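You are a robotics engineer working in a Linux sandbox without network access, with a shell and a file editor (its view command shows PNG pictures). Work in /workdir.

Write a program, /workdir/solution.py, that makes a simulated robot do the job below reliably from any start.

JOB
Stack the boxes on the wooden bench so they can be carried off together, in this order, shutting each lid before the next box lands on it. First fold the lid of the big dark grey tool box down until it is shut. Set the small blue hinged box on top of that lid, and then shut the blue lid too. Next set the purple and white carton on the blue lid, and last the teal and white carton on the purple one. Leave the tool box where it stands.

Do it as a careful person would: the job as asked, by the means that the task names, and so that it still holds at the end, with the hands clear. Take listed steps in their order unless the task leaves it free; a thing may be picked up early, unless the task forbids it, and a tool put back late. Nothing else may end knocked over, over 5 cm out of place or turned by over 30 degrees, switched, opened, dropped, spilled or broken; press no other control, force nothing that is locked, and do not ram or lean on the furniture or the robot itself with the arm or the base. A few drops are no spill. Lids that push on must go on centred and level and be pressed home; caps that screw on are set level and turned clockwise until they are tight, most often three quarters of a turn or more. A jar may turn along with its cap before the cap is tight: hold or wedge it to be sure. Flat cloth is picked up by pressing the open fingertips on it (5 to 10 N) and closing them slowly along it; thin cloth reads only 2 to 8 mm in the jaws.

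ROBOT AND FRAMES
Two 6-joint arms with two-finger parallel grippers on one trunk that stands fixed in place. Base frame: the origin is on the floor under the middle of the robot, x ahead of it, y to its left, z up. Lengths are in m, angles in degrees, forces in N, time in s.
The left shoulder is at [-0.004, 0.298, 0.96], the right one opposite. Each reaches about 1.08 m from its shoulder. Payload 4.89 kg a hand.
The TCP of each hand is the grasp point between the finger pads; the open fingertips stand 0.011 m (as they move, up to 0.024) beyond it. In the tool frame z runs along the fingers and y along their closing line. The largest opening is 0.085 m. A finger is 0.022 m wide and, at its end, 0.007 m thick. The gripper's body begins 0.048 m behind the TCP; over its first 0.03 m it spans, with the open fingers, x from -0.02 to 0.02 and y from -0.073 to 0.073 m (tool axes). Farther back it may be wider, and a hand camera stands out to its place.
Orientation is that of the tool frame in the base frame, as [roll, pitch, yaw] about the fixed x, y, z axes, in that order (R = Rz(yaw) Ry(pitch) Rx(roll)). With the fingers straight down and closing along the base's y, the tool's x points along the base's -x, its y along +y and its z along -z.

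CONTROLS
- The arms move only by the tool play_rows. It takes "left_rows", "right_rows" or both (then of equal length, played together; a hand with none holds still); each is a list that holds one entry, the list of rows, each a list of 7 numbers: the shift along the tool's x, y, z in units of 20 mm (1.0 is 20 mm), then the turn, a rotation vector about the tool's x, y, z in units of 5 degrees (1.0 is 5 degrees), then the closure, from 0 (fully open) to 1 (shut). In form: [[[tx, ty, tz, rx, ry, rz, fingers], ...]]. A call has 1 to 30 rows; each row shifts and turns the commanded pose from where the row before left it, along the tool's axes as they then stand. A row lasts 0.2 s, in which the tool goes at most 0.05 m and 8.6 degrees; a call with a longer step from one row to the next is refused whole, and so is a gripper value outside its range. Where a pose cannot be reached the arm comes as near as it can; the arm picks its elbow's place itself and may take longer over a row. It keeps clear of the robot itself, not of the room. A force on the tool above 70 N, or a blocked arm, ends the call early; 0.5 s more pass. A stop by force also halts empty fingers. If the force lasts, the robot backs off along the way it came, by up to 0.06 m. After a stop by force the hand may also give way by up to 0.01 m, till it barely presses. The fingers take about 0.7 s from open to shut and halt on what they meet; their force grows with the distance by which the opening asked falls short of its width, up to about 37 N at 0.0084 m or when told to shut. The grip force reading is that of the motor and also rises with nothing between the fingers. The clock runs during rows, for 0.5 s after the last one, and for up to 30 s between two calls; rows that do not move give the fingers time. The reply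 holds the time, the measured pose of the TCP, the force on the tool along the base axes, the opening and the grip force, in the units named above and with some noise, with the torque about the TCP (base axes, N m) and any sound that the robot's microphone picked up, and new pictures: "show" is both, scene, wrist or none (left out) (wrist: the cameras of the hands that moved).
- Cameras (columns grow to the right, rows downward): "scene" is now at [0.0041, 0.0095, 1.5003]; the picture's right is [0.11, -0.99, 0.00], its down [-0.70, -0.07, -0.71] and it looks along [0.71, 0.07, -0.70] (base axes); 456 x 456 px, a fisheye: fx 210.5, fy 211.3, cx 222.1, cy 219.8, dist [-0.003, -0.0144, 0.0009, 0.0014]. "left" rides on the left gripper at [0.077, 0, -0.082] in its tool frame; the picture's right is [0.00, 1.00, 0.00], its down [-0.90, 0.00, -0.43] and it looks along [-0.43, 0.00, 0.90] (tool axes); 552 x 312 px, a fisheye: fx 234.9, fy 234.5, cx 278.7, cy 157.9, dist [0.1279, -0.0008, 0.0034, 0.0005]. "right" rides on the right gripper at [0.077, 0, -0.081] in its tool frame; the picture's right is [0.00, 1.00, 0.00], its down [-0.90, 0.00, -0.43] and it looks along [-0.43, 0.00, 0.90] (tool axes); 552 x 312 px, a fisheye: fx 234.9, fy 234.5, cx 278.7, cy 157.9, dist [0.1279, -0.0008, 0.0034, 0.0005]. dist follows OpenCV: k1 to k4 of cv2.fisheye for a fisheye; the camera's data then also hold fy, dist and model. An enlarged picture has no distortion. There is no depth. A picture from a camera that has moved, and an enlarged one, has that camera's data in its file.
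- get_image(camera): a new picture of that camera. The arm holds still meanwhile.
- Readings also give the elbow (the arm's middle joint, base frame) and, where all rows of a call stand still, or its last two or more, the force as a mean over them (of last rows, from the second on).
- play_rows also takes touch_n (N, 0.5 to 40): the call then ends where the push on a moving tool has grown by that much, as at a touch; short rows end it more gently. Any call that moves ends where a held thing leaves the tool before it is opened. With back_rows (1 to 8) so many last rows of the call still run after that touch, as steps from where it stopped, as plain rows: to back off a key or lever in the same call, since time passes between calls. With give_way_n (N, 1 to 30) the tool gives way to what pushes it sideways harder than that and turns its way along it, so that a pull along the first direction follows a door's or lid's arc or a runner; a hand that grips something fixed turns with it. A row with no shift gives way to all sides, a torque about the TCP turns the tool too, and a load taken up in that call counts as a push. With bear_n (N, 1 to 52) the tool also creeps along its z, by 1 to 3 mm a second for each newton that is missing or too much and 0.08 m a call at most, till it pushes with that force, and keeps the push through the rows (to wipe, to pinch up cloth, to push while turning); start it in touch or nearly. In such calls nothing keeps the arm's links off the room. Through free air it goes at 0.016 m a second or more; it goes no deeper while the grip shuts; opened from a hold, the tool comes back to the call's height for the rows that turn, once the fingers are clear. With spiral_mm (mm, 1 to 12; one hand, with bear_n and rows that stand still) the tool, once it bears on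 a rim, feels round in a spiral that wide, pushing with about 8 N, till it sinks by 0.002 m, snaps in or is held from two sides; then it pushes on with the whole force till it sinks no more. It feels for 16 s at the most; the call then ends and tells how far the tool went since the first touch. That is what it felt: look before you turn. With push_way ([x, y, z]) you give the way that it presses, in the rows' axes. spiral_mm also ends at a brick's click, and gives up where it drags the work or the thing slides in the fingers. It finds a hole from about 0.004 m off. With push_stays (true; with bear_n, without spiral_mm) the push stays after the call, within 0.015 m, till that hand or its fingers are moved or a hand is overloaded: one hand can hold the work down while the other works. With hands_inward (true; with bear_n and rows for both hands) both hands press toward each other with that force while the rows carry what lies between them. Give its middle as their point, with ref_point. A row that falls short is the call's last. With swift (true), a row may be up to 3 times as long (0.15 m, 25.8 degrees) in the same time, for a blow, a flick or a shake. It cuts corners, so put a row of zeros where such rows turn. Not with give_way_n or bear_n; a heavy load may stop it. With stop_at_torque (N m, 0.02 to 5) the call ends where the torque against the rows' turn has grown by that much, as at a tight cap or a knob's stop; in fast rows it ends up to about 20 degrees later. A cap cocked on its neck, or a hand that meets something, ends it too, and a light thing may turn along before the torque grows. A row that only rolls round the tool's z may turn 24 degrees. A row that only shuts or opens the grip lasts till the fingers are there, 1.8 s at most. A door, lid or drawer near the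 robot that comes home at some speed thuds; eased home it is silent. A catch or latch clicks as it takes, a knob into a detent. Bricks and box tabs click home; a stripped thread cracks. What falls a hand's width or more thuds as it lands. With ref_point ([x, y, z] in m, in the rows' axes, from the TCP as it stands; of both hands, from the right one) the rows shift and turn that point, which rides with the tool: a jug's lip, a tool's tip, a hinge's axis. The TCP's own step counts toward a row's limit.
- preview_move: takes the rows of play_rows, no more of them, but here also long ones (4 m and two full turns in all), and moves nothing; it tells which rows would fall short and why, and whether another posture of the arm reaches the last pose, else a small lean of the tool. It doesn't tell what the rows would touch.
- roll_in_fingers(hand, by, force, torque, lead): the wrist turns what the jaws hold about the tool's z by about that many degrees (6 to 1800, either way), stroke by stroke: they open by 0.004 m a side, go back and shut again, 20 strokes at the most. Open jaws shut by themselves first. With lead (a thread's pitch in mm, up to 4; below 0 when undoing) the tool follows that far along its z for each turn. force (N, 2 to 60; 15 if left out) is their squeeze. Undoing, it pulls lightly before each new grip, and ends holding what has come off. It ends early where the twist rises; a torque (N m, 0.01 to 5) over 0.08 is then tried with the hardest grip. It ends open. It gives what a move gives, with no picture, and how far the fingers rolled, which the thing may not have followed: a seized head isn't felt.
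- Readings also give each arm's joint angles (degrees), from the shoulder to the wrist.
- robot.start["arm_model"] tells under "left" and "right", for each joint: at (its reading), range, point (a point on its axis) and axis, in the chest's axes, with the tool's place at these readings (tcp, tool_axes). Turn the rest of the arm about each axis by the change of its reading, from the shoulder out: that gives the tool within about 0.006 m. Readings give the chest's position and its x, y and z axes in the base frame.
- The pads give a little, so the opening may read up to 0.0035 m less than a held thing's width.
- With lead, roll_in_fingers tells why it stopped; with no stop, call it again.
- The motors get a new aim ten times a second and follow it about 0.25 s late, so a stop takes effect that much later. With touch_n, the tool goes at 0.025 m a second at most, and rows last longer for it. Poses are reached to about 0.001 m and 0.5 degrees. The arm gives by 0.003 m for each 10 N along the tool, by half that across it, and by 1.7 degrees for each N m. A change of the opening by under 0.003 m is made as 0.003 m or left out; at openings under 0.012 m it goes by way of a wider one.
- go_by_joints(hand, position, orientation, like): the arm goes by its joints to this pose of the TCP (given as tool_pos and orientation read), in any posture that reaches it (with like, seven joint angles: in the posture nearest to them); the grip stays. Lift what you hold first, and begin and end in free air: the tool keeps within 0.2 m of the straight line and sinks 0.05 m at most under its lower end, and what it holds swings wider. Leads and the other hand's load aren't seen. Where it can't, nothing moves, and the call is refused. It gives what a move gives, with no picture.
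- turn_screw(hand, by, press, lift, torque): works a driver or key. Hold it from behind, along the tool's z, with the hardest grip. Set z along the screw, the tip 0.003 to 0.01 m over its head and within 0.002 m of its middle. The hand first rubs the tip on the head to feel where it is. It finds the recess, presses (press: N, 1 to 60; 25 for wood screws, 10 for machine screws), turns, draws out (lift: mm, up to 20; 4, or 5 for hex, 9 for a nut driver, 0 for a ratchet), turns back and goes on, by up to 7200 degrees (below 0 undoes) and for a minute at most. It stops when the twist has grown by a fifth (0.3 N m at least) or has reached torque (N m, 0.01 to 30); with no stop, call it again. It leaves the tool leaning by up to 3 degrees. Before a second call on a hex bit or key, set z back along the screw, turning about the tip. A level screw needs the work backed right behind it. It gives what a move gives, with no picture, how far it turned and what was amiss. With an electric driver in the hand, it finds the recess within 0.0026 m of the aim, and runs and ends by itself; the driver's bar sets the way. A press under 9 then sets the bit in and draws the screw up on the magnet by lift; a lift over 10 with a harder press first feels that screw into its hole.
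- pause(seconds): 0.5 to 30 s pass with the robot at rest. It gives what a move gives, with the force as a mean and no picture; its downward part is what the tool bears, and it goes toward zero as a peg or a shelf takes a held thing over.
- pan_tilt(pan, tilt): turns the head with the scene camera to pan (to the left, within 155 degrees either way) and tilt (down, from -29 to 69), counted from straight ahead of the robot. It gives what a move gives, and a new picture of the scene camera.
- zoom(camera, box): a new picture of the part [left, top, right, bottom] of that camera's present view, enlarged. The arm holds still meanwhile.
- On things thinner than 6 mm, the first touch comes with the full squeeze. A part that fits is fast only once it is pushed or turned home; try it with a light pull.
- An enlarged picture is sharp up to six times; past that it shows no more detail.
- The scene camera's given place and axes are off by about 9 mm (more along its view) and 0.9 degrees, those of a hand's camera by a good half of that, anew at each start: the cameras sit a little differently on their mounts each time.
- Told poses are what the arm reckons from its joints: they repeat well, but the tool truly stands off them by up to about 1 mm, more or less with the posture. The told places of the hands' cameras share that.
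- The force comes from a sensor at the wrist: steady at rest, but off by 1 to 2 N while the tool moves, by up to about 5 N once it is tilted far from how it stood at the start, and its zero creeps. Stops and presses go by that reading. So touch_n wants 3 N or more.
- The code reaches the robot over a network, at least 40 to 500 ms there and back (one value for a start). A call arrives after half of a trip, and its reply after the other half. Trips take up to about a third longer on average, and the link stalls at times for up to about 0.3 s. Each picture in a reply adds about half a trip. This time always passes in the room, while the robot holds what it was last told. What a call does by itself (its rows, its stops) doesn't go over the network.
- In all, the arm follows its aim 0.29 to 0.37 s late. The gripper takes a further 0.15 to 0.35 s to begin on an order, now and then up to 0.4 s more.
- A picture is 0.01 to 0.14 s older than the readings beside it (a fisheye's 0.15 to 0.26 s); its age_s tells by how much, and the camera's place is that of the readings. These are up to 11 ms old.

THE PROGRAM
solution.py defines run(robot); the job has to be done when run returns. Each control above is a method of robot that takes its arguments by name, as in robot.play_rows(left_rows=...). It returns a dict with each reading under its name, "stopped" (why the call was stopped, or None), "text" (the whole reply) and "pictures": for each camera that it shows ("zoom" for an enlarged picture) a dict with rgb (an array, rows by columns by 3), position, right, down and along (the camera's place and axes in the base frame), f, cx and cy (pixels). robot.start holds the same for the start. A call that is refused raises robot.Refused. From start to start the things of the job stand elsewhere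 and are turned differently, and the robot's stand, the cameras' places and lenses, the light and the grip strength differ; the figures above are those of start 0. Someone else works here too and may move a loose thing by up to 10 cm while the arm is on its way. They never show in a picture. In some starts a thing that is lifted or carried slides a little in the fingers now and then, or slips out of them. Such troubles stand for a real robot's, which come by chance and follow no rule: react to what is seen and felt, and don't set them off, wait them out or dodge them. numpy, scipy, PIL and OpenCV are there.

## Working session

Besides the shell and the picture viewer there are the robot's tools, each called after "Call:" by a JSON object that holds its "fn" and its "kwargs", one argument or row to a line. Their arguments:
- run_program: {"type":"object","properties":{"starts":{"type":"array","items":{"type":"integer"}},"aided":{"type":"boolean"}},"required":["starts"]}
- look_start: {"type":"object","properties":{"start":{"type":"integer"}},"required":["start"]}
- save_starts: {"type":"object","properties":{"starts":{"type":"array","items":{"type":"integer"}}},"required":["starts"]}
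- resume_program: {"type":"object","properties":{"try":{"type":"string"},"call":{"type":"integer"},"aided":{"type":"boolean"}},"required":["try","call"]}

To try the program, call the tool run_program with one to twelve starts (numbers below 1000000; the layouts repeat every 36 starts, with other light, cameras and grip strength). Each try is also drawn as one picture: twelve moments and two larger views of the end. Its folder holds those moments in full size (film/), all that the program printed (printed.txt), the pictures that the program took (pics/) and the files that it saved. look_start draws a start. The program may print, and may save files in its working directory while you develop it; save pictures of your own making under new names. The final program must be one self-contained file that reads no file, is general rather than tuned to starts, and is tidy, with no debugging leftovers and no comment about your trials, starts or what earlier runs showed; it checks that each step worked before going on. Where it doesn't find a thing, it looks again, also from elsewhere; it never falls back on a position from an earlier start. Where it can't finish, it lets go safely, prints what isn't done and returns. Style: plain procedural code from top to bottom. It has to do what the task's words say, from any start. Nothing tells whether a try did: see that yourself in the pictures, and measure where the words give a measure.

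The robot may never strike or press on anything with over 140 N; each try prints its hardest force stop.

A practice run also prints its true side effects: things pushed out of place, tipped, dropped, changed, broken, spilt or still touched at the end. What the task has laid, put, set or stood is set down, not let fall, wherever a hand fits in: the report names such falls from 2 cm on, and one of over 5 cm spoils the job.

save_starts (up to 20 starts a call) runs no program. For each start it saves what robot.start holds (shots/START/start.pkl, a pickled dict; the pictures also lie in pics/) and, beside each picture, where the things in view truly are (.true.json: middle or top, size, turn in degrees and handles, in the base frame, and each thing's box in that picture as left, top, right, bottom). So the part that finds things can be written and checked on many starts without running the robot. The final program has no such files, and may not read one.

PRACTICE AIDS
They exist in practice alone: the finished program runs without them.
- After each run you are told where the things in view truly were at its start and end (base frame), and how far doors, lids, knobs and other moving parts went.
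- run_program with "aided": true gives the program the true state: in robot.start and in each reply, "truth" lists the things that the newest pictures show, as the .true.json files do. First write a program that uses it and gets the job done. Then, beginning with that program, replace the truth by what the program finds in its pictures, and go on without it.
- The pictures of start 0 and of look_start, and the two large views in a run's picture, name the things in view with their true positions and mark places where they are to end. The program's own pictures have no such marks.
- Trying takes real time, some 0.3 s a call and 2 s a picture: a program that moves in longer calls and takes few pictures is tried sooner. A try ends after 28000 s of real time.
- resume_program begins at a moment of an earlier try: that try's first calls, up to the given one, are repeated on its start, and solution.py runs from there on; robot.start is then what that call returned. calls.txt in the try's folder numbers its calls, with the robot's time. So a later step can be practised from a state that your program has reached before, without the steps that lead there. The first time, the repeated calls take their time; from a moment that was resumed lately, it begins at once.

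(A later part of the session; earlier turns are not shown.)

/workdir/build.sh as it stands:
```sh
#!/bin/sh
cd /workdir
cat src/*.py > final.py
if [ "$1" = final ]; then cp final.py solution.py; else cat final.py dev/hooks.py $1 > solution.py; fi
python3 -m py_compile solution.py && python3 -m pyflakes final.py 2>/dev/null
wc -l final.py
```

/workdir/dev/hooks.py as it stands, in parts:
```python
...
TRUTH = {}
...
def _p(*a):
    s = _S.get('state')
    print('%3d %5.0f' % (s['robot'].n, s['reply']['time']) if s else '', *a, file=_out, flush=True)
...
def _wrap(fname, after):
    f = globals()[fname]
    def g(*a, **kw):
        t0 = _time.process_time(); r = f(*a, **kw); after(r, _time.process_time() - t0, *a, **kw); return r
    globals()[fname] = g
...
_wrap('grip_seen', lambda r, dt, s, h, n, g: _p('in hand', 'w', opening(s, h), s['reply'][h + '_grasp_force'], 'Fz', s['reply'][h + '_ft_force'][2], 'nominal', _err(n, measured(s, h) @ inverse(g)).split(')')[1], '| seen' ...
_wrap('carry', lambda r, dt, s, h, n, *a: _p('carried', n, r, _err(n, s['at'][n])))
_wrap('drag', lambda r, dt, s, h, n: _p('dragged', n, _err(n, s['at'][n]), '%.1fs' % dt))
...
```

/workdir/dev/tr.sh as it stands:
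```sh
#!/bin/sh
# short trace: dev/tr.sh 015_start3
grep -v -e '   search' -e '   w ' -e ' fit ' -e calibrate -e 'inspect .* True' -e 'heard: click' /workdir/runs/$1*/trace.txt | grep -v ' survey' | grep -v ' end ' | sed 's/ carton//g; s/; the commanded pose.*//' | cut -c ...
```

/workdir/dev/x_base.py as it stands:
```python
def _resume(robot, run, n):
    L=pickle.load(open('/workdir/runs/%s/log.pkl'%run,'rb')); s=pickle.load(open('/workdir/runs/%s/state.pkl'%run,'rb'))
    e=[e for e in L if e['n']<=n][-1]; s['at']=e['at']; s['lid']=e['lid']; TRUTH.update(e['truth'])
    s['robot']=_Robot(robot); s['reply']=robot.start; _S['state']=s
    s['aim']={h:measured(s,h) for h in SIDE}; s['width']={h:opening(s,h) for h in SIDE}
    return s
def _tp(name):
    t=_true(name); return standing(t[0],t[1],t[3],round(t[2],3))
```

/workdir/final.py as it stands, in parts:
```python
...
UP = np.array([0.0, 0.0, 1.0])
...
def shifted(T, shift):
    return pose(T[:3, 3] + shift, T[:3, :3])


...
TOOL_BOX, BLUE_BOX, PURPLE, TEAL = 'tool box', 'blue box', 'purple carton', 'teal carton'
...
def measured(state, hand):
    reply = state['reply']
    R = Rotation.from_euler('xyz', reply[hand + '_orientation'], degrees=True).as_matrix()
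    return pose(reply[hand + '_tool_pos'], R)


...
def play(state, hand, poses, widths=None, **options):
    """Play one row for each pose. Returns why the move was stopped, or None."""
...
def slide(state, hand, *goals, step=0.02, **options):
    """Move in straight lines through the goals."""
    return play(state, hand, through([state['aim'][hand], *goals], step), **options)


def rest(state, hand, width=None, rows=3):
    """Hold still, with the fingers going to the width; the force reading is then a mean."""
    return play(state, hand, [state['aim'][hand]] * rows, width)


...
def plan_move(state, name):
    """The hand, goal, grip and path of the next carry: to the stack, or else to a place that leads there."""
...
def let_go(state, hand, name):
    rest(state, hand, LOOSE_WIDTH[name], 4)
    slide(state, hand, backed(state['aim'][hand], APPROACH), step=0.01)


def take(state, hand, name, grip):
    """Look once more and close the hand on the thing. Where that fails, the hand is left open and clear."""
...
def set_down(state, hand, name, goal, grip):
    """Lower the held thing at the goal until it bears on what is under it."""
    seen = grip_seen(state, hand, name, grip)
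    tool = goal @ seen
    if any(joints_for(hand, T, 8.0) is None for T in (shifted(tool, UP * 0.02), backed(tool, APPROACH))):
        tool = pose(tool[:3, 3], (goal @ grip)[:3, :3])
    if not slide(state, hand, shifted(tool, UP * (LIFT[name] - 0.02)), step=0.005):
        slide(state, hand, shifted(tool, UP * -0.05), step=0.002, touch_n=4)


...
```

Call:
{"fn": "run_program", "kwargs": {
  "starts": [83,94,73,78,47,58,88,92,99,103,106,107],
  "aided": true
}}

```text
start 83: the program ran to its end; ended at 412 s after 175 calls; force stops 0; side effects: none; picture: runs/040_start83/film.png
truly, at the start (base frame, m): second tool box lid middle [0.983, 0.05, 1.117], turned to 105.0 degrees (shut 0.0, open 105.0); lunch box middle [0.744, -0.464, 0.921], turned 176.0 degrees; lunch box lid middle [0.736, -0.576, 1.01], turned to 105.0 degrees (shut 0.0, open 105.0); staple carton middle [0.712, 0.436, 0.922], turned 122.0 degrees; anchor carton middle [0.916, 0.325, 0.922], turned -132.0 degrees
truly, at the end (base frame, m): second tool box lid middle [0.807, 0.05, 1.067], turned to -0.0 degrees (shut 0.0, open 105.0); lunch box middle [0.808, -0.11, 1.101], turned -2.0 degrees; lunch box lid middle [0.808, -0.113, 1.146], turned to -0.0 degrees (shut 0.0, open 105.0); staple carton middle [0.808, -0.102, 1.176], turned 163.0 degrees; anchor carton middle [0.808, -0.103, 1.221], turned 163.0 degrees
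truly, parts that move: second tool box lid turns from 0 (shut) to 105 (open) degrees: 105 at the start, -0 to 105 on the way, -0 at the end; lunch box lid turns from 0 (shut) to 105 (open) degrees: 105 at the start, -0 to 105 on the way, -0 at the end; key blank drawer slides from 0 (shut) to 160 (open) mm: -0 at the start, -0 to -0 on the way, -0 at the end; cord cleat drawer slides from 0 (shut) to 160 (open) mm: 0 at the start, 0 to 0 on the way, 0 at the end; mending plate drawer slides from 0 (shut) to 160 (open) mm: -0 at the start, -0 to -0 on the way, -0 at the end; closet rod socket drawer slides from 0 (shut) to 160 (open) mm: -0 at the start, -0 to -0 on the way, -0 at the end; stair button drawer slides from 0 (shut) to 160 (open) mm: 0 at the start, 0 to 0 on the way, 0 at the end; top fitting chest drawer slides from 0 (shut) to 215 (open) mm: 0 at the start, 0 to 0 on the way, 0 at the end
The boxes are shut and stacked.

start 94: the program ran to its end; ended at 381 s after 166 calls; force stops 0; side effects: none; picture: runs/040_start94/film.png
truly, at the start (base frame, m): second tool box lid middle [0.94, 0.1, 1.117], turned to 105.0 degrees (shut 0.0, open 105.0); lunch box middle [0.893, -0.255, 0.921], turned 99.0 degrees; lunch box lid middle [0.782, -0.272, 1.01], turned to 105.0 degrees (shut 0.0, open 105.0); staple carton middle [0.703, 0.423, 0.922], turned -87.0 degrees; anchor carton middle [0.908, 0.398, 0.922], turned -77.0 degrees
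truly, at the end (base frame, m): second tool box lid middle [0.763, 0.1, 1.067], turned to -0.0 degrees (shut 0.0, open 105.0); lunch box middle [0.758, -0.052, 1.101], turned -2.0 degrees; lunch box lid middle [0.758, -0.055, 1.146], turned to -0.0 degrees (shut 0.0, open 105.0); staple carton middle [0.761, -0.044, 1.176], turned -17.0 degrees; anchor carton middle [0.758, -0.043, 1.221], turned -17.0 degrees
truly, parts that move: second tool box lid turns from 0 (shut) to 105 (open) degrees: 105 at the start, -0 to 105 on the way, -0 at the end; lunch box lid turns from 0 (shut) to 105 (open) degrees: 105 at the start, -0 to 105 on the way, -0 at the end; key blank drawer slides from 0 (shut) to 160 (open) mm: 0 at the start, 0 to 0 on the way, 0 at the end; cord cleat drawer slides from 0 (shut) to 160 (open) mm: 0 at the start, 0 to 0 on the way, 0 at the end; mending plate drawer slides from 0 (shut) to 160 (open) mm: -0 at the start, -0 to -0 on the way, -0 at the end; top fitting chest drawer slides from 0 (shut) to 215 (open) mm: 0 at the start, 0 to 0 on the way, 0 at the end; second fitting chest drawer slides from 0 (shut) to 215 (open) mm: 0 at the start, 0 to 0 on the way, 0 at the end; third fitting chest drawer slides from 0 (shut) to 215 (open) mm: 0 at the start, 0 to 0 on the way, 0 at the end
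The boxes are shut and stacked.

start 73: the program ran to its end; ended at 718 s after 261 calls; force stops 0; side effects: none; picture: runs/040_start73/film.png
truly, at the start (base frame, m): second tool box lid middle [1.008, 0.05, 1.117], turned to 105.0 degrees (shut 0.0, open 105.0); lunch box middle [0.733, -0.5, 0.921], turned 104.0 degrees; lunch box lid middle [0.625, -0.528, 1.01], turned to 105.0 degrees (shut 0.0, open 105.0); staple carton middle [0.714, 0.338, 0.922], turned -53.0 degrees
truly, at the end (base frame, m): second tool box lid middle [0.832, 0.05, 1.067], turned to -0.0 degrees (shut 0.0, open 105.0); lunch box middle [0.834, -0.105, 1.101], turned -1.0 degrees; lunch box lid middle [0.834, -0.107, 1.146], turned to -0.0 degrees (shut 0.0, open 105.0); staple carton middle [0.838, -0.094, 1.176], turned -16.0 degrees; anchor carton middle [0.839, -0.093, 1.221], turned -16.0 degrees
truly, parts that move: second tool box lid turns from 0 (shut) to 105 (open) degrees: 105 at the start, -0 to 105 on the way, -0 at the end; lunch box lid turns from 0 (shut) to 105 (open) degrees: 105 at the start, -0 to 105 on the way, -0 at the end; key blank drawer slides from 0 (shut) to 160 (open) mm: 0 at the start, 0 to 0 on the way, 0 at the end; cord cleat drawer slides from 0 (shut) to 160 (open) mm: 0 at the start, 0 to 0 on the way, 0 at the end; mending plate drawer slides from 0 (shut) to 160 (open) mm: 0 at the start, 0 to 0 on the way, 0 at the end; closet rod socket drawer slides from 0 (shut) to 160 (open) mm: -0 at the start, -0 to -0 on the way, -0 at the end; stair button drawer slides from 0 (shut) to 160 (open) mm: 0 at the start, 0 to 0 on the way, 0 at the end; hinge pin drawer slides from 0 (shut) to 160 (open) mm: 0 at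 the start, 0 to 0 on the way, 0 at the end
The boxes are shut and stacked.

start 78: the program ran to its end; ended at 497 s after 202 calls; force stops 0; side effects: none; picture: runs/040_start78/film.png
truly, at the start (base frame, m): second tool box lid middle [0.99, 0.0, 1.117], turned to 105.0 degrees (shut 0.0, open 105.0); lunch box middle [0.713, -0.365, 0.921], turned 178.0 degrees; lunch box lid middle [0.71, -0.477, 1.01], turned to 105.0 degrees (shut 0.0, open 105.0); staple carton middle [0.682, 0.436, 0.922], turned -114.0 degrees; anchor carton middle [0.99, 0.183, 0.922], turned -27.0 degrees
truly, at the end (base frame, m): second tool box lid middle [0.814, 0.0, 1.067], turned to -0.0 degrees (shut 0.0, open 105.0); lunch box middle [0.813, -0.157, 1.101], turned -1.0 degrees; lunch box lid middle [0.813, -0.159, 1.146], turned to -0.0 degrees (shut 0.0, open 105.0); staple carton middle [0.818, -0.147, 1.176], turned 164.0 degrees; anchor carton middle [0.817, -0.148, 1.221], turned -15.0 degrees
truly, parts that move: second tool box lid turns from 0 (shut) to 105 (open) degrees: 105 at the start, -0 to 105 on the way, -0 at the end; lunch box lid turns from 0 (shut) to 105 (open) degrees: 105 at the start, -0 to 105 on the way, -0 at the end; key blank drawer slides from 0 (shut) to 160 (open) mm: 0 at the start, 0 to 0 on the way, 0 at the end; cord cleat drawer slides from 0 (shut) to 160 (open) mm: 0 at the start, 0 to 0 on the way, 0 at the end; mending plate drawer slides from 0 (shut) to 160 (open) mm: 0 at the start, 0 to 0 on the way, 0 at the end; closet rod socket drawer slides from 0 (shut) to 160 (open) mm: -0 at the start, -0 to -0 on the way, -0 at the end; stair button drawer slides from 0 (shut) to 160 (open) mm: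 0 at the start, 0 to 0 on the way, 0 at the end; hinge pin drawer slides from 0 (shut) to 160 (open) mm: 0 at the start, 0 to 0 on the way, 0 at the end
The boxes are shut and stacked.

start 47: the program ran to its end; ended at 518 s after 216 calls; force stops 0; side effects: none; picture: runs/040_start47/film.png
truly, at the start (base frame, m): second tool box lid middle [0.983, 0.05, 1.117], turned to 105.0 degrees (shut 0.0, open 105.0); lunch box middle [0.744, -0.464, 0.921], turned 176.0 degrees; lunch box lid middle [0.736, -0.576, 1.01], turned to 105.0 degrees (shut 0.0, open 105.0); staple carton middle [0.712, 0.436, 0.922], turned 122.0 degrees; anchor carton middle [0.916, 0.325, 0.922], turned -132.0 degrees
truly, at the end (base frame, m): second tool box lid middle [0.806, 0.05, 1.067], turned to -0.0 degrees (shut 0.0, open 105.0); lunch box middle [0.802, -0.106, 1.101], turned -1.0 degrees; lunch box lid middle [0.802, -0.109, 1.146], turned to -0.0 degrees (shut 0.0, open 105.0); staple carton middle [0.804, -0.098, 1.176], turned -16.0 degrees; anchor carton middle [0.804, -0.098, 1.221], turned 164.0 degrees
truly, parts that move: second tool box lid turns from 0 (shut) to 105 (open) degrees: 105 at the start, -0 to 105 on the way, -0 at the end; lunch box lid turns from 0 (shut) to 105 (open) degrees: 105 at the start, -0 to 105 on the way, -0 at the end; key blank drawer slides from 0 (shut) to 160 (open) mm: 0 at the start, 0 to 0 on the way, 0 at the end; cord cleat drawer slides from 0 (shut) to 160 (open) mm: 0 at the start, 0 to 0 on the way, 0 at the end; mending plate drawer slides from 0 (shut) to 160 (open) mm: -0 at the start, -0 to -0 on the way, -0 at the end; closet rod socket drawer slides from 0 (shut) to 160 (open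) mm: 0 at the start, 0 to 0 on the way, 0 at the end; stair button drawer slides from 0 (shut) to 160 (open) mm: 0 at the start, 0 to 0 on the way, 0 at the end; top fitting chest drawer slides from 0 (shut) to 215 (open) mm: 0 at the start, 0 to 0 on the way, 0 at the end
The boxes are shut and stacked.

start 58: the program ran to its end; ended at 512 s after 209 calls; force stops 0; side effects: none; picture: runs/040_start58/film.png
truly, at the start (base frame, m): second tool box lid middle [0.94, 0.1, 1.117], turned to 105.0 degrees (shut 0.0, open 105.0); lunch box middle [0.893, -0.255, 0.921], turned 99.0 degrees; lunch box lid middle [0.782, -0.272, 1.01], turned to 105.0 degrees (shut 0.0, open 105.0); staple carton middle [0.703, 0.423, 0.922], turned -87.0 degrees; anchor carton middle [0.908, 0.398, 0.922], turned -77.0 degrees
truly, at the end (base frame, m): second tool box lid middle [0.763, 0.1, 1.067], turned to -0.0 degrees (shut 0.0, open 105.0); lunch box middle [0.756, -0.055, 1.101], turned -3.0 degrees; lunch box lid middle [0.756, -0.058, 1.147], turned to -0.0 degrees (shut 0.0, open 105.0); staple carton middle [0.763, -0.043, 1.176], turned -18.0 degrees; anchor carton middle [0.762, -0.042, 1.221], turned -18.0 degrees
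truly, parts that move: second tool box lid turns from 0 (shut) to 105 (open) degrees: 105 at the start, -0 to 105 on the way, -0 at the end; lunch box lid turns from 0 (shut) to 105 (open) degrees: 105 at the start, -0 to 105 on the way, -0 at the end; key blank drawer slides from 0 (shut) to 160 (open) mm: -0 at the start, -0 to -0 on the way, -0 at the end; cord cleat drawer slides from 0 (shut) to 160 (open) mm: 0 at the start, 0 to 0 on the way, 0 at the end; mending plate drawer slides from 0 (shut) to 160 (open) mm: -0 at the start, -0 to -0 on the way, -0 at the end; top fitting chest drawer slides from 0 (shut) to 215 (open) mm: 0 at the start, 0 to 0 on the way, 0 at the end; second fitting chest drawer slides from 0 (shut) to 215 (open) mm: 0 at the start, 0 to 0 on the way, 0 at the end; third fitting chest drawer slides from 0 (shut) to 215 (open) mm: 0 at the start, 0 to 0 on the way, 0 at the end
The boxes are shut and stacked.

start 88: the program ran to its end; ended at 496 s after 213 calls; force stops 0; side effects: none; picture: runs/040_start88/film.png
truly, at the start (base frame, m): second tool box lid middle [0.995, 0.106, 1.117], turned to 105.0 degrees (shut 0.0, open 105.0); lunch box middle [0.846, -0.215, 0.921], turned -162.0 degrees; lunch box lid middle [0.88, -0.321, 1.01], turned to 105.0 degrees (shut 0.0, open 105.0); staple carton middle [0.698, 0.42, 0.922], turned 166.0 degrees; anchor carton middle [0.784, 0.555, 0.922], turned -83.0 degrees
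truly, at the end (base frame, m): second tool box lid middle [0.818, 0.106, 1.067], turned to -0.0 degrees (shut 0.0, open 105.0); lunch box middle [0.815, -0.05, 1.101], turned -2.0 degrees; lunch box lid middle [0.815, -0.053, 1.146], turned to -0.0 degrees (shut 0.0, open 105.0); staple carton middle [0.816, -0.038, 1.176], turned 164.0 degrees; anchor carton middle [0.814, -0.038, 1.221], turned 164.0 degrees
truly, parts that move: second tool box lid turns from 0 (shut) to 105 (open) degrees: 105 at the start, -0 to 105 on the way, -0 at the end; lunch box lid turns from 0 (shut) to 105 (open) degrees: 105 at the start, -0 to 105 on the way, -0 at the end; key blank drawer slides from 0 (shut) to 160 (open) mm: -0 at the start, -0 to -0 on the way, -0 at the end; cord cleat drawer slides from 0 (shut) to 160 (open) mm: 0 at the start, 0 to 0 on the way, 0 at the end; mending plate drawer slides from 0 (shut) to 160 (open) mm: -0 at the start, -0 to -0 on the way, -0 at the end; closet rod socket drawer slides from 0 (shut) to 160 (open) mm: -0 at the start, -0 to -0 on the way, -0 at the end; stair button drawer slides from 0 (shut) to 160 (open) mm: 0 at the start, 0 to 0 on the way, 0 at the end; hinge pin drawer slides from 0 (shut) to 160 (open) mm: 0 at the start, 0 to 0 on the way, 0 at the end
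The boxes are shut and stacked.

start 92: the program ran to its end; ended at 550 s after 220 calls; force stops 0; side effects: none; picture: runs/040_start92/film.png
truly, at the start (base frame, m): second tool box lid middle [0.988, 0.05, 1.117], turned to 105.0 degrees (shut 0.0, open 105.0); lunch box middle [0.745, -0.466, 0.921], turned -42.0 degrees; lunch box lid middle [0.819, -0.382, 1.01], turned to 105.0 degrees (shut 0.0, open 105.0); staple carton middle [0.967, 0.397, 0.922], turned -101.0 degrees
truly, at the end (base frame, m): second tool box lid middle [0.812, 0.05, 1.067], turned to -0.0 degrees (shut 0.0, open 105.0); lunch box middle [0.81, -0.108, 1.101], turned -2.0 degrees; lunch box lid middle [0.809, -0.11, 1.146], turned to -0.0 degrees (shut 0.0, open 105.0); staple carton middle [0.813, -0.1, 1.176], turned -17.0 degrees; anchor carton middle [0.814, -0.099, 1.221], turned -17.0 degrees
truly, parts that move: second tool box lid turns from 0 (shut) to 105 (open) degrees: 105 at the start, -0 to 105 on the way, -0 at the end; lunch box lid turns from 0 (shut) to 105 (open) degrees: 105 at the start, -0 to 105 on the way, -0 at the end; key blank drawer slides from 0 (shut) to 160 (open) mm: -0 at the start, -0 to -0 on the way, -0 at the end; cord cleat drawer slides from 0 (shut) to 160 (open) mm: 0 at the start, 0 to 0 on the way, 0 at the end; stair button drawer slides from 0 (shut) to 160 (open) mm: 0 at the start, 0 to 0 on the way, 0 at the end; top fitting chest drawer slides from 0 (shut) to 215 (open) mm: 0 at the start, 0 to 0 on the way, 0 at the end; second fitting chest drawer slides from 0 (shut) to 215 (open) mm: 0 at the start, 0 to 0 on the way, 0 at the end; third fitting chest drawer slides from 0 (shut) to 215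 (open) mm: 0 at the start, 0 to 0 on the way, 0 at the end
The boxes are shut and stacked.

start 99: the program ran to its end; ended at 403 s after 163 calls; force stops 0; side effects: none; picture: runs/040_start99/film.png
truly, at the start (base frame, m): second tool box lid middle [1.004, 0.1, 1.117], turned to 105.0 degrees (shut 0.0, open 105.0); lunch box middle [0.788, -0.5, 0.921], turned -123.0 degrees; lunch box lid middle [0.882, -0.561, 1.01], turned to 105.0 degrees (shut 0.0, open 105.0); staple carton middle [0.751, 0.48, 0.922], turned 122.0 degrees; anchor carton middle [1.019, 0.248, 0.922], turned 123.0 degrees
truly, at the end (base frame, m): second tool box lid middle [0.828, 0.1, 1.067], turned to -0.0 degrees (shut 0.0, open 105.0); lunch box middle [0.823, -0.053, 1.101], turned -3.0 degrees; lunch box lid middle [0.823, -0.056, 1.146], turned to -0.0 degrees (shut 0.0, open 105.0); staple carton middle [0.828, -0.042, 1.176], turned 161.0 degrees; anchor carton middle [0.823, -0.041, 1.221], turned 161.0 degrees
truly, parts that move: second tool box lid turns from 0 (shut) to 105 (open) degrees: 105 at the start, -0 to 105 on the way, -0 at the end; lunch box lid turns from 0 (shut) to 105 (open) degrees: 105 at the start, -0 to 105 on the way, -0 at the end; key blank drawer slides from 0 (shut) to 160 (open) mm: -0 at the start, -0 to -0 on the way, -0 at the end; cord cleat drawer slides from 0 (shut) to 160 (open) mm: 0 at the start, 0 to 0 on the way, 0 at the end; mending plate drawer slides from 0 (shut) to 160 (open) mm: -0 at the start, -0 to -0 on the way, -0 at the end; closet rod socket drawer slides from 0 (shut) to 160 (open) mm: 0 at the start, 0 to 0 on the way, 0 at the end; stair button drawer slides from 0 (shut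) to 160 (open) mm: 0 at the start, 0 to 0 on the way, 0 at the end; hinge pin drawer slides from 0 (shut) to 160 (open) mm: 0 at the start, 0 to 0 on the way, 0 at the end
The boxes are shut and stacked.

start 103: the program ran to its end; ended at 356 s after 148 calls; force stops 1, the hardest at 70 N; side effects: none; picture: runs/040_start103/film.png
truly, at the start (base frame, m): second tool box lid middle [0.853, 0.1, 1.117], turned to 105.0 degrees (shut 0.0, open 105.0); lunch box middle [0.739, -0.427, 0.921], turned 132.0 degrees; lunch box lid middle [0.656, -0.502, 1.01], turned to 105.0 degrees (shut 0.0, open 105.0); staple carton middle [0.623, 0.621, 0.922], turned -172.0 degrees; anchor carton middle [0.921, 0.38, 0.922], turned 113.0 degrees
truly, at the end (base frame, m): second tool box lid middle [0.676, 0.1, 1.067], turned to -0.0 degrees (shut 0.0, open 105.0); lunch box middle [0.676, -0.056, 1.101], turned -2.0 degrees; lunch box lid middle [0.676, -0.058, 1.146], turned to -0.0 degrees (shut 0.0, open 105.0); staple carton middle [0.683, -0.05, 1.176], turned 163.0 degrees; anchor carton middle [0.684, -0.052, 1.221], turned 162.0 degrees
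truly, parts that move: second tool box lid turns from 0 (shut) to 105 (open) degrees: 105 at the start, -0 to 105 on the way, -0 at the end; lunch box lid turns from 0 (shut) to 105 (open) degrees: 105 at the start, -0 to 105 on the way, -0 at the end; top fitting chest drawer slides from 0 (shut) to 215 (open) mm: 0 at the start, 0 to 0 on the way, 0 at the end; key blank drawer slides from 0 (shut) to 160 (open) mm: -0 at the start, -0 to -0 on the way, -0 at the end; cord cleat drawer slides from 0 (shut) to 160 (open) mm: 0 at the start, 0 to 0 on the way, 0 at the end; second fitting chest drawer slides from 0 (shut) to 215 (open) mm: 0 at the start, 0 to 0 on the way, 0 at the end; third fitting chest drawer slides from 0 (shut) to 215 (open) mm: 0 at the start, 0 to 0 on the way, 0 at the end; bottom fitting chest drawer slides from 0 (shut) to 215 (open) mm: 0 at the start, 0 to 0 on the way, 0 at the end
The boxes are shut and stacked.

start 106: the program ran to its end; ended at 462 s after 195 calls; force stops 0; side effects: none; picture: runs/040_start106/film.png
truly, at the start (base frame, m): second tool box lid middle [0.896, 0.1, 1.117], turned to 105.0 degrees (shut 0.0, open 105.0); lunch box middle [0.8, -0.396, 0.921], turned -165.0 degrees; lunch box lid middle [0.829, -0.504, 1.01], turned to 105.0 degrees (shut 0.0, open 105.0); staple carton middle [0.654, 0.471, 0.922], turned -118.0 degrees; anchor carton middle [0.933, 0.473, 0.922], turned 94.0 degrees
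truly, at the end (base frame, m): second tool box lid middle [0.72, 0.1, 1.067], turned to -0.0 degrees (shut 0.0, open 105.0); lunch box middle [0.715, -0.056, 1.101], turned -2.0 degrees; lunch box lid middle [0.715, -0.058, 1.146], turned to -0.0 degrees (shut 0.0, open 105.0); staple carton middle [0.722, -0.045, 1.176], turned 163.0 degrees; anchor carton middle [0.722, -0.044, 1.221], turned 163.0 degrees
truly, parts that move: second tool box lid turns from 0 (shut) to 105 (open) degrees: 105 at the start, -0 to 105 on the way, -0 at the end; lunch box lid turns from 0 (shut) to 105 (open) degrees: 105 at the start, -0 to 105 on the way, -0 at the end; key blank drawer slides from 0 (shut) to 160 (open) mm: -0 at the start, -0 to -0 on the way, -0 at the end; cord cleat drawer slides from 0 (shut) to 160 (open) mm: 0 at the start, 0 to 0 on the way, 0 at the end; mending plate drawer slides from 0 (shut) to 160 (open) mm: -0 at the start, -0 to -0 on the way, -0 at the end; top fitting chest drawer slides from 0 (shut) to 215 (open) mm: 0 at the start, 0 to 0 on the way, 0 at the end; second fitting chest drawer slides from 0 (shut) to 215 (open) mm: 0 at the start, 0 to 0 on the way, 0 at the end; third fitting chest drawer slides from 0 (shut) to 215 (open) mm: 0 at the start, 0 to 0 on the way, 0 at the end
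The boxes are shut and stacked.

start 107: the program ran to its end; ended at 353 s after 149 calls; force stops 0; side effects: none; picture: runs/040_start107/film.png
truly, at the start (base frame, m): second tool box lid middle [0.96, 0.05, 1.117], turned to 105.0 degrees (shut 0.0, open 105.0); lunch box middle [0.812, -0.495, 0.921], turned -8.0 degrees; lunch box lid middle [0.828, -0.384, 1.01], turned to 105.0 degrees (shut 0.0, open 105.0); staple carton middle [0.762, 0.528, 0.922], turned -69.0 degrees; anchor carton middle [0.998, 0.299, 0.922], turned 158.0 degrees
truly, at the end (base frame, m): second tool box lid middle [0.783, 0.05, 1.067], turned to -0.0 degrees (shut 0.0, open 105.0); lunch box middle [0.782, -0.11, 1.101], turned -2.0 degrees; lunch box lid middle [0.782, -0.113, 1.146], turned to -0.0 degrees (shut 0.0, open 105.0); staple carton middle [0.782, -0.098, 1.176], turned 163.0 degrees; anchor carton middle [0.781, -0.099, 1.221], turned 163.0 degrees
truly, parts that move: second tool box lid turns from 0 (shut) to 105 (open) degrees: 105 at the start, -0 to 105 on the way, -0 at the end; lunch box lid turns from 0 (shut) to 105 (open) degrees: 105 at the start, -0 to 105 on the way, -0 at the end; key blank drawer slides from 0 (shut) to 160 (open) mm: -0 at the start, -0 to -0 on the way, -0 at the end; cord cleat drawer slides from 0 (shut) to 160 (open) mm: 0 at the start, 0 to 0 on the way, 0 at the end; mending plate drawer slides from 0 (shut) to 160 (open) mm: -0 at the start, -0 to -0 on the way, -0 at the end; top fitting chest drawer slides from 0 (shut) to 215 (open) mm: 0 at the start, 0 to 0 on the way, 0 at the end; second fitting chest drawer slides from 0 (shut) to 215 (open) mm: 0 at the start, 0 to 0 on the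 way, 0 at the end; third fitting chest drawer slides from 0 (shut) to 215 (open) mm: 0 at the start, 0 to 0 on the way, 0 at the end
The boxes are shut and stacked.
```

```bash
cd /workdir; python3 dev/sm.py 040; dev/tr.sh 040_start103 220; cat /tmp/p3_purple.txt
```

```text
040_start103 b:R0 STOP[stopped in row 1 (right hand): the force on the tool pa] p:L10 t:L15
040_start106 b:R0b b:R0 p:L15 noplan drag(-1.3 -1.6 0.5 yaw -0.5) t:L20 SLIP8 t:L20
040_start107 b:R0 p:L30 t:L35
040_start47 b:R0 p:L35 SLIP7 thud p:L35 SLIP6 p:L35 t:L0L t:R25
040_start58 b:R0b b:R5 SLIP5 b:R5 SLIP10 b:R0 p:L20 t:L25
040_start73 b:R0 p:L5L p:R25 noplan drag(0.9 6.0 0.5 yaw 0.3) noplan drag(-1.9 3.2 0.5 yaw 1.1) t:L5L SLIP14 thud t:L5L SLIP6 t:L5L SLIP6 t:L5L t:R30
040_start78 b:R0 p:L5L p:R15 noplan drag(1.2 1.4 0.5 yaw 0.2) t:L10L t:R25
040_start83 b:R0 p:L35 t:L0L t:R25
040_start88 b:R0b SLIP6 b:R0b SLIP5 b:R0b b:R0 SLIP6 b:R0 p:L30 t:L35
040_start92 b:R0 noplan drag(-3.9 -1.6 0.5 yaw -3.4) p:L0b p:L35 NOTAKE p:L35 noplan drag(-0.1 1.3 0.5 yaw -0.3) t:L10L t:R25
040_start94 b:R0b b:R0 p:L20 t:L25
040_start99 b:R5 p:L30 noplan drag(-2.3 -1.4 0.5 yaw -0.1) t:L35
 41    79 fold tool True (0.674 0.101 0.900 0) err -2.6 0.9 -0.5 yaw 0.2 tilt 0/0 [2.3, 105.0]
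 44    85 handle True (0.679 0.098 0.900 -1) err 1.9 -1.7 -0.5 yaw -0.5 tilt 0/0
 51   101 press tool box True [-0.0, 105.0]
 54   106 handle True (0.675 0.098 0.900 -1) err -2.2 -2.0 -0.5 yaw -1.1 tilt 0/0
 59   117 plan blue box right goal (0.672 -0.060 1.079 89) grip (0.03 0.10) lean 0 0.2s
 66   135 take blue box True w 0.0068 21.8 Fz 2.6 (0.738 -0.430 0.905 -138) err -3.0 0.3 4.0 yaw -0.5 tilt 1/0
 70   146 in hand w 0.0032 18.5 Fz -2.1 nominal  err 3.9 1.9 17.7 yaw -0.5 tilt 0/9 | seen  err 3.8 -0.7 21.2 yaw -0.5 tilt 1/9
 73   152    STOP stopped in row 1 (right hand): the force on the tool passed its limit at 70 N (the readings are from after the stop)
 74   155 carried blue box True (0.675 -0.057 1.079 89) err -1.9 -0.9 -0.5 yaw -0.4 tilt 0/0
 83   184 fold blue (0.677 -0.060 1.079 88) err 1.0 -4.4 -0.5 yaw 0.5 tilt 0/0 [-0.0, 2.6]
 94   211 press blue box True [-0.0, -0.0]
102   228 plan purple left goal (0.678 -0.050 1.154 162) grip (0.00 0.00) lean 10 0.1s
109   244 take purple True w 0.0596 7.1 Fz 0.1 (0.623 0.620 0.901 -172) err 0.1 -0.5 0.2 yaw 0.4 tilt 0/0
114   261 in hand w 0.0596 7.0 Fz -2.1 nominal  err -0.7 -0.4 0.7 yaw -0.3 tilt 0/0 | seen  err -2.1 0.0 -2.5 yaw -0.3 tilt 1/0
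118   270 carried purple True (0.683 -0.051 1.154 163) err -0.2 -0.9 0.5 yaw -0.3 tilt 0/0
126   293 plan teal left goal (0.682 -0.053 1.199 162) grip (0.00 0.00) lean 15 0.1s
132   305 take teal True w 0.0596 6.6 Fz -0.2 (0.920 0.378 0.900 114) err -0.5 -2.1 -0.3 yaw -0.4 tilt 0/0
136   319 in hand w 0.0596 6.0 Fz -2.1 nominal  err 0.4 -0.3 0.3 yaw 0.2 tilt 0/0 | seen  err -1.8 0.4 -1.9 yaw 0.2 tilt 3/0
140   328 carried teal True (0.685 -0.054 1.199 162) err 1.2 -1.5 0.5 yaw 0.2 tilt 0/0
30 [0.712 0.334] 90 [-0.055  0.234] d221 L20 445
purple carton 0 of 144 slowest 445
```

```bash
cd /workdir && sed -n 64,78p runs/040_start103/calls.txt | cut -c1-300; sed -n '/^ 66/,/^ 83/p' runs/040_start103/trace.txt | cut -c1-200; ls runs/040_start103/film;  python3 dev/lv.py 040_start103 dev/out.png 3 420 $(seq 62 77)
```

```text
64 129.8 s play_rows
65 132.6 s play_rows
66 134.9 s play_rows
67 141.7 s play_rows
68 145.6 s play_rows
69 146.5 s play_rows
70 146.6 s zoom
71 148.5 s play_rows
72 152.2 s play_rows
73 153.3 s play_rows
74 155.3 s play_rows
75 158.9 s play_rows
76 159.9 s play_rows
77 159.9 s zoom
78 167.8 s play_rows
 66   135 take blue box True w 0.0068 21.8 Fz 2.6 (0.738 -0.430 0.905 -138) err -3.0 0.3 4.0 yaw -0.5 tilt 1/0
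 70   146    fit grip_seen [ 2.40000e-03 -2.90000e-03  1.29100e+00 -1.05029e+01] q 0.86 s 0.55
 70   146 in hand w 0.0032 18.5 Fz -2.1 nominal  err 3.9 1.9 17.7 yaw -0.5 tilt 0/9 | seen  err 3.8 -0.7 21.2 yaw -0.5 tilt 1/9
 73   152    STOP stopped in row 1 (right hand): the force on the tool passed its limit at 70 N (the readings are from after the stop); the commanded pose is now the me
 74   155 carried blue box True (0.675 -0.057 1.079 89) err -1.9 -0.9 -0.5 yaw -0.4 tilt 0/0
 77   160    search blue box (0.677 -0.060 1.079 88) err 0.0 -4.4 -0.5 yaw -0.5 tilt 0/0 q 0.95 s 0.97 0.2s
 77   160    search purple carton (0.636 0.684 0.900 90) err 12.9 63.4 0.5 yaw -97.7 tilt 0/0 q 0.85 s 0.17 0.1s
 77   160 inspect right blue box True
 83   184 fold blue (0.677 -0.060 1.079 88) err 1.0 -4.4 -0.5 yaw 0.5 tilt 0/0 [-0.0, 2.6]
00_0s.png
01_12s.png
02_41s.png
03_57s.png
04_74s.png
05_100s.png
06_125s.png
07_168s.png
08_203s.png
09_242s.png
10_312s.png
11_356s.png
(420, 1260, 3)
```

View /workdir/dev/out.png

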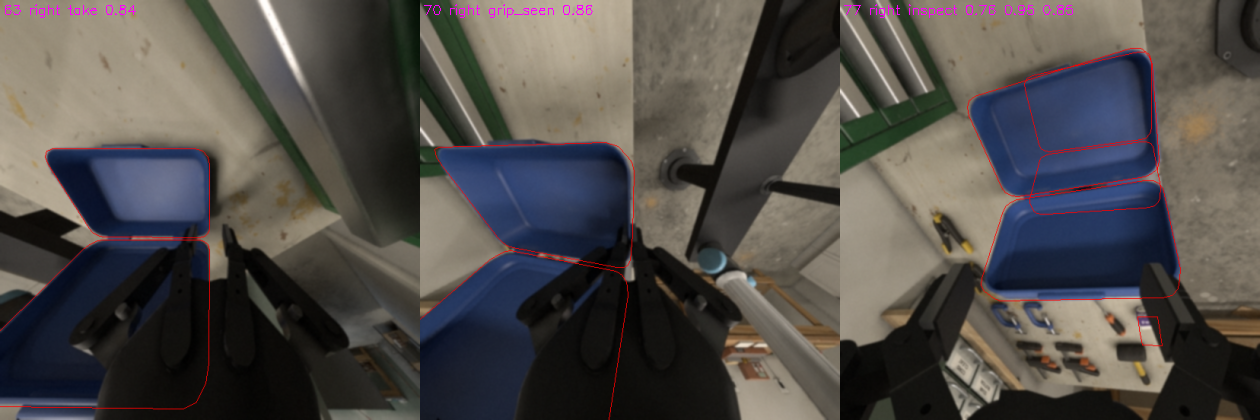

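```bash
cd /workdir && cat > dev/x_f.py <<'E'
def show(s, tag):
    s['robot'].get_image(camera='scene'); s['robot'].get_image(camera='right')
    r = s['reply']; t = TRUTH['lunch box']
    print(tag, t['centre'], t['yaw'], t['tilt'], t['foot_top_z'], 'tcp', r['right_tool_pos'], 'F', r['right_ft_force'], r['right_ft_torque'], 'w', r['right_grip_width'], r['right_grasp_force'], r['stopped'])
def run(robot):
    s = _resume(robot, '040_start103', 72)
    print(robot.start['text'][-600:])
    s['width']['right'] = 0.0
    rest(s, 'right', 0.035, 4); show(s, 'open'); print(s['reply']['text'][-500:])
    rest(s, 'right', 0.035, 4); show(s, 'open')
E
./build.sh "dev/x_base.py dev/x_f.py"
```

```text
1321 final.py
```

Call:
{"fn": "resume_program", "kwargs": {
  "try": "040_start103",
  "call": 72,
  "aided": true
}}

```text
start 103: the program ran to its end; ended at 156 s after 6 calls; force stops 0; side effects: none; picture: runs/041_start103/film.png
truly, at the start (base frame, m): second tool box lid middle [0.853, 0.1, 1.117], turned to 105.0 degrees (shut 0.0, open 105.0); lunch box middle [0.739, -0.427, 0.921], turned 132.0 degrees; lunch box lid middle [0.656, -0.502, 1.01], turned to 105.0 degrees (shut 0.0, open 105.0); staple carton middle [0.623, 0.621, 0.922], turned -172.0 degrees; anchor carton middle [0.921, 0.38, 0.922], turned 113.0 degrees
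truly, at the end (base frame, m): second tool box lid middle [0.676, 0.1, 1.067], turned to -0.0 degrees (shut 0.0, open 105.0); lunch box middle [0.672, -0.057, 1.101], turned -2.0 degrees; lunch box lid middle [0.676, 0.055, 1.189], turned to 105.0 degrees (shut 0.0, open 105.0); staple carton middle [0.623, 0.621, 0.922], turned -172.0 degrees; anchor carton middle [0.921, 0.38, 0.922], turned 113.0 degrees; tool box middle [0.677, 0.1, 0.961], turned -90.0 degrees
truly, parts that move: second tool box lid turns from 0 (shut) to 105 (open) degrees: 105 at the start, -0 to 105 on the way, -0 at the end; lunch box lid turns from 0 (shut) to 105 (open) degrees: 105 at the start, 105 to 105 on the way, 105 at the end; top fitting chest drawer slides from 0 (shut) to 215 (open) mm: 0 at the start, 0 to 0 on the way, 0 at the end; cord cleat drawer slides from 0 (shut) to 160 (open) mm: 0 at the start, 0 to 0 on the way, 0 at the end; second fitting chest drawer slides from 0 (shut) to 215 (open) mm: 0 at the start, 0 to 0 on the way, 0 at the end; third fitting chest drawer slides from 0 (shut) to 215 (open) mm: 0 at the start, 0 to 0 on the way, 0 at the end; bottom fitting chest drawer slides from 0 (shut) to 215 (open) mm: 0 at the start, 0 to 0 on the way, 0 at the end
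on: [-179.1, 1.1, -91.4]
right_ft_force: [-0.6, 0.8, 0.3]
right_ft_torque: [-0.12, -0.25, 0.02]
right_grip_width: 0.0032
right_grasp_force: 17.7
right_joint angles: [25.3, 18.4, 0.0, 69.9, 89.5, 89.4, -63.3]
right_elbow: [0.178, -0.3562, 1.3631]
right joints allow a turn about the tool's z of: [230.0, -110.0]
chest position: [-0.0, 0.0, 0.96]
chest axes: [[1.0, 0.0, 0.0], [0.0, 1.0, 0.0], [0.0, 0.0, 1.0]]
head pan, tilt: [-0.1, 33.1]
stopped in row 16 (right hand): the force on the tool changed by as much as was asked; the commanded pose now lies on the row's line, as far along as the tool got
open [0.672, -0.057, 1.101] -2.0 0 [1.079, 1.122] tcp [0.5722, -0.027, 1.1345] F [0.0, 0.6, 0.3] [-0.08, 0.01, -0.01] w 0.0348 0.0 None
7, 1.1345]
right_orientation: [-179.9, 1.3, -91.4]
right_ft_force: [0.0, 0.6, 0.3]
right_mean force: [-0.08, 0.51, 0.23]
right_ft_torque: [-0.08, 0.01, -0.01]
right_grip_width: 0.0348
right_grasp_force: 0.0
right_joint angles: [25.1, 18.7, 0.0, 69.4, 88.7, 88.9, -63.5]
right_elbow: [0.1799, -0.3559, 1.3629]
right joints allow a turn about the tool's z of: [230.0, -110.0]
chest position: [-0.0, 0.0, 0.96]
chest axes: [[1.0, 0.0, 0.0], [0.0, 1.0, 0.0], [0.0, 0.0, 1.0]]
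head pan, tilt: [-0.1, 33.1]
open [0.672, -0.057, 1.101] -2.0 0 [1.079, 1.122] tcp [0.5722, -0.027, 1.1345] F [0.2, 0.5, 0.2] [-0.07, 0.03, -0.01] w 0.0348 0.0 None
```

```bash
cd /workdir && cat > dev/x_f.py <<'E'
def show(s, tag):
    s['robot'].get_image(camera='right')
    r = s['reply']; t = TRUTH['lunch box']
    print(tag, t['centre'], t['yaw'], t['tilt'], t['foot_top_z'], 'z', r['right_tool_pos'][2], 'F', r['right_ft_force'], r['right_ft_torque'], 'w', r['right_grip_width'], r['right_grasp_force'], (r['stopped'] or '')[:60])
def run(robot):
    s = _resume(robot, '040_start103', 77); hand = 'right'
    for k in range(6):
        s['robot'].get_image(camera='right')
        T = s['at'][BLUE_BOX] = _tp(BLUE_BOX); T[2, 3] = 1.079
        _, goal, grip, path = plan_move(s, BLUE_BOX)
        if not take(s, hand, BLUE_BOX, grip): print('no take'); continue
        tool = goal @ grip; print('nominal z %.4f' % tool[2, 3])
        if slide(s, hand, shifted(tool, UP * 0.05), step=0.01): let_go(s, hand, BLUE_BOX); continue
        rest(s, hand); show(s, 'over')
        for n in (4, 8, 8)[:1 + 2 * (k % 2)]:
            slide(s, hand, shifted(tool, UP * -0.02), step=0.002, touch_n=n); show(s, 'touch %d' % n)
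        play(s, hand, [shifted(s['aim'][hand], UP * -0.0001 * i) for i in range(1, 5)], 0.035, touch_n=10); show(s, 'open')
        let_go(s, hand, BLUE_BOX)
E
./build.sh "dev/x_base.py dev/x_f.py"
```

```text
1321 final.py
```

Call:
{"fn": "resume_program", "kwargs": {
  "try": "040_start103",
  "call": 77,
  "aided": true
}}

```text
start 103: the program ran to its end; ended at 316 s after 112 calls; force stops 1, the hardest at 70 N; side effects: none; picture: runs/042_start103/film.png
truly, at the start (base frame, m): second tool box lid middle [0.853, 0.1, 1.117], turned to 105.0 degrees (shut 0.0, open 105.0); lunch box middle [0.739, -0.427, 0.921], turned 132.0 degrees; lunch box lid middle [0.656, -0.502, 1.01], turned to 105.0 degrees (shut 0.0, open 105.0); staple carton middle [0.623, 0.621, 0.922], turned -172.0 degrees; anchor carton middle [0.921, 0.38, 0.922], turned 113.0 degrees
truly, at the end (base frame, m): second tool box lid middle [0.676, 0.1, 1.067], turned to -0.0 degrees (shut 0.0, open 105.0); lunch box middle [0.671, -0.059, 1.101], turned -1.0 degrees; lunch box lid middle [0.673, 0.053, 1.189], turned to 105.0 degrees (shut 0.0, open 105.0); staple carton middle [0.623, 0.621, 0.922], turned -172.0 degrees; anchor carton middle [0.921, 0.38, 0.922], turned 113.0 degrees; tool box middle [0.677, 0.1, 0.961], turned -90.0 degrees
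truly, parts that move: second tool box lid turns from 0 (shut) to 105 (open) degrees: 105 at the start, -0 to 105 on the way, -0 at the end; lunch box lid turns from 0 (shut) to 105 (open) degrees: 105 at the start, 105 to 105 on the way, 105 at the end
l changed
open [0.67, -0.06, 1.101] -1.0 0 [1.079, 1.122] z 1.1128 F [0.0, 0.6, 0.0] [-0.06, 0.0, -0.03] w 0.0348 0.1 
nominal z 1.1130
over [0.668, -0.06, 1.135] -1.0 9 [1.098, 1.173] z 1.1625 F [0.0, 0.6, -2.9] [-0.11, 0.23, -0.02] w 0.0028 17.9 
touch 4 [0.669, -0.06, 1.112] -1.0 6 [1.079, 1.145] z 1.1345 F [-0.5, 0.3, -0.8] [-0.07, -0.06, -0.02] w 0.0028 17.4 stopped in row 18 (right hand): the force on the tool change
open [0.669, -0.058, 1.101] -3.0 0 [1.079, 1.122] z 1.1339 F [0.0, 0.5, 0.0] [-0.07, -0.01, -0.02] w 0.0348 0.1 
nominal z 1.1130
over [0.668, -0.061, 1.134] -1.0 9 [1.096, 1.173] z 1.1627 F [0.5, 0.1, -2.3] [-0.03, 0.31, -0.02] w 0.0028 17.6 
touch 4 [0.668, -0.061, 1.114] -1.0 7 [1.079, 1.149] z 1.1382 F [0.0, 0.7, -0.9] [-0.08, -0.04, 0.0] w 0.0028 17.8 stopped in row 17 (right hand): the force on the tool change
touch 8 [0.669, -0.06, 1.102] -1.0 1 [1.079, 1.125] z 1.1143 F [-0.1, 0.4, 1.8] [-0.07, -0.76, -0.04] w 0.006 20.9 stopped in row 16 (right hand): the force on the tool change
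touch 8 [0.669, -0.06, 1.102] -1.0 1 [1.079, 1.124] z 1.1139 F [-0.3, 0.4, 1.3] [-0.05, -0.7, -0.01] w 0.006 20.3 stopped in row 5 (right hand): the force on the tool changed
open [0.669, -0.06, 1.101] -1.0 0 [1.079, 1.122] z 1.1127 F [0.5, 0.4, -0.3] [-0.06, 0.05, -0.01] w 0.0348 0.0 
nominal z 1.1130
over [0.668, -0.06, 1.136] -1.0 9 [1.098, 1.173] z 1.1633 F [0.0, 1.0, -3.1] [-0.16, 0.23, -0.05] w 0.0028 17.9 
touch 4 [0.669, -0.06, 1.112] -1.0 6 [1.079, 1.145] z 1.1353 F [-0.2, 0.0, -1.1] [0.02, -0.08, 0.0] w 0.0028 18.2 stopped in row 18 (right hand): the force on the tool change
open [0.669, -0.058, 1.101] -2.0 0 [1.079, 1.122] z 1.1348 F [0.0, 0.2, -0.3] [-0.03, -0.04, -0.02] w 0.0348 0.1 
nominal z 1.1130
over [0.668, -0.06, 1.136] -1.0 9 [1.098, 1.173] z 1.1632 F [0.3, 0.4, -2.9] [-0.06, 0.29, -0.04] w 0.0028 17.9 
touch 4 [0.669, -0.059, 1.112] -1.0 6 [1.079, 1.144] z 1.1343 F [0.0, 0.0, -1.0] [0.02, -0.13, 0.0] w 0.0028 17.2 stopped in row 18 (right hand): the force on the tool change
touch 8 [0.67, -0.059, 1.102] -1.0 1 [1.079, 1.124] z 1.1142 F [0.8, 0.4, 1.5] [-0.09, -0.68, -0.02] w 0.0052 19.9 stopped in row 14 (right hand): the force on the tool change
touch 8 [0.67, -0.059, 1.102] -1.0 0 [1.079, 1.124] z 1.1137 F [-0.9, 0.6, 1.3] [-0.13, -0.55, -0.04] w 0.0052 19.4 stopped in row 5 (right hand): the force on the tool changed
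open [0.671, -0.059, 1.101] -1.0 0 [1.079, 1.122] z 1.1123 F [0.2, 0.4, -0.1] [-0.05, 0.02, -0.02] w 0.0348 0.1
```

```bash
cd /workdir && cut -c1-200 runs/042_start103/printed.txt | head -14; grep -n STOP runs/042_start103/trace.txt | cut -c1-200
```

```text
nominal z 1.1130
over [0.669, -0.06, 1.135] -1.0 9 [1.098, 1.173] z 1.1627 F [0.0, 0.5, -2.4] [-0.08, 0.24, -0.04] w 0.0028 17.6 
touch 4 [0.67, -0.059, 1.112] -1.0 6 [1.079, 1.145] z 1.134 F [0.1, 0.5, -0.9] [-0.08, -0.18, -0.03] w 0.0028 17.7 stopped in row 19 (right hand): the force on the tool change
open [0.67, -0.058, 1.101] -2.0 0 [1.079, 1.122] z 1.133 F [-0.4, 0.4, -0.2] [-0.06, -0.05, -0.02] w 0.0348 0.1 
nominal z 1.1130
over [0.668, -0.06, 1.136] -1.0 8 [1.099, 1.173] z 1.1628 F [-0.1, 0.5, -2.4] [-0.08, 0.22, -0.01] w 0.0028 17.8 
touch 4 [0.669, -0.06, 1.111] -1.0 6 [1.079, 1.144] z 1.135 F [0.1, 0.6, -0.8] [-0.09, -0.14, -0.02] w 0.0028 18.0 stopped in row 19 (right hand): the force on the tool change
touch 8 [0.67, -0.06, 1.102] -1.0 1 [1.079, 1.124] z 1.1149 F [-0.7, 0.5, 2.8] [-0.1, -0.62, -0.04] w 0.0056 20.6 stopped in row 14 (right hand): the force on the tool change
touch 8 [0.67, -0.06, 1.102] -1.0 0 [1.079, 1.124] z 1.1145 F [0.0, 0.3, 2.1] [-0.06, -0.6, -0.03] w 0.0052 19.7 stopped in row 5 (right hand): the force on the tool changed
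open [0.67, -0.06, 1.101] -1.0 0 [1.079, 1.122] z 1.1128 F [0.0, 0.6, 0.0] [-0.06, 0.0, -0.03] w 0.0348 0.1 
nominal z 1.1130
over [0.668, -0.06, 1.135] -1.0 9 [1.098, 1.173] z 1.1625 F [0.0, 0.6, -2.9] [-0.11, 0.23, -0.02] w 0.0028 17.9 
touch 4 [0.669, -0.06, 1.112] -1.0 6 [1.079, 1.145] z 1.1345 F [-0.5, 0.3, -0.8] [-0.07, -0.06, -0.02] w 0.0028 17.4 stopped in row 18 (right hand): the force on the tool change
open [0.669, -0.058, 1.101] -3.0 0 [1.079, 1.122] z 1.1339 F [0.0, 0.5, 0.0] [-0.07, -0.01, -0.02] w 0.0348 0.1 
```

```bash
cd /workdir && python3 - <<'E'
import re,glob
p='src/70_stack.py'; s=open(p).read()
s=s.replace('''    """Lower the held thing at the goal until it bears on what is under it."""''','''    """Lower the held thing at the goal until it bears on what is under it. The blue box droops, and is pressed level."""''')
s=s.replace("        slide(state, hand, shifted(tool, UP * -0.05), step=0.002, touch_n=4)\n","        slide(state, hand, shifted(tool, UP * -0.05), step=0.002, touch_n=12 if name == BLUE_BOX else 4)\n")
open(p,'w').write(s)
for i,p in enumerate(sorted(glob.glob('src/*.py'))):
    s=open(p).read().strip('\n')+'\n'
    open(p,'w').write(('\n\n' if i else '')+s)
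p='dev/hooks.py'; s=open(p).read()
if "'set down'" not in s:
    s=s.replace("_wrap('carry',","_wrap('set_down', lambda r, dt, s, h, n, goal, g: _p('set down', n, 'dz %.1f' % (1000 * (measured(s, h) - goal @ g)[2, 3]), 'F', s['reply'][h + '_ft_force'], s['reply'][h + '_grasp_force']))\n_wrap('carry',")
    open(p,'w').write(s)
E
./build.sh; awk 'length>120' final.py | wc -l; awk 'length>125 {print FILENAME": "FNR": "length}' src/*.py
```

```text
1322 final.py
17
src/30_move.py: 73: 127
src/40_see.py: 165: 127
src/45_find.py: 19: 126
src/50_plan.py: 137: 127
```

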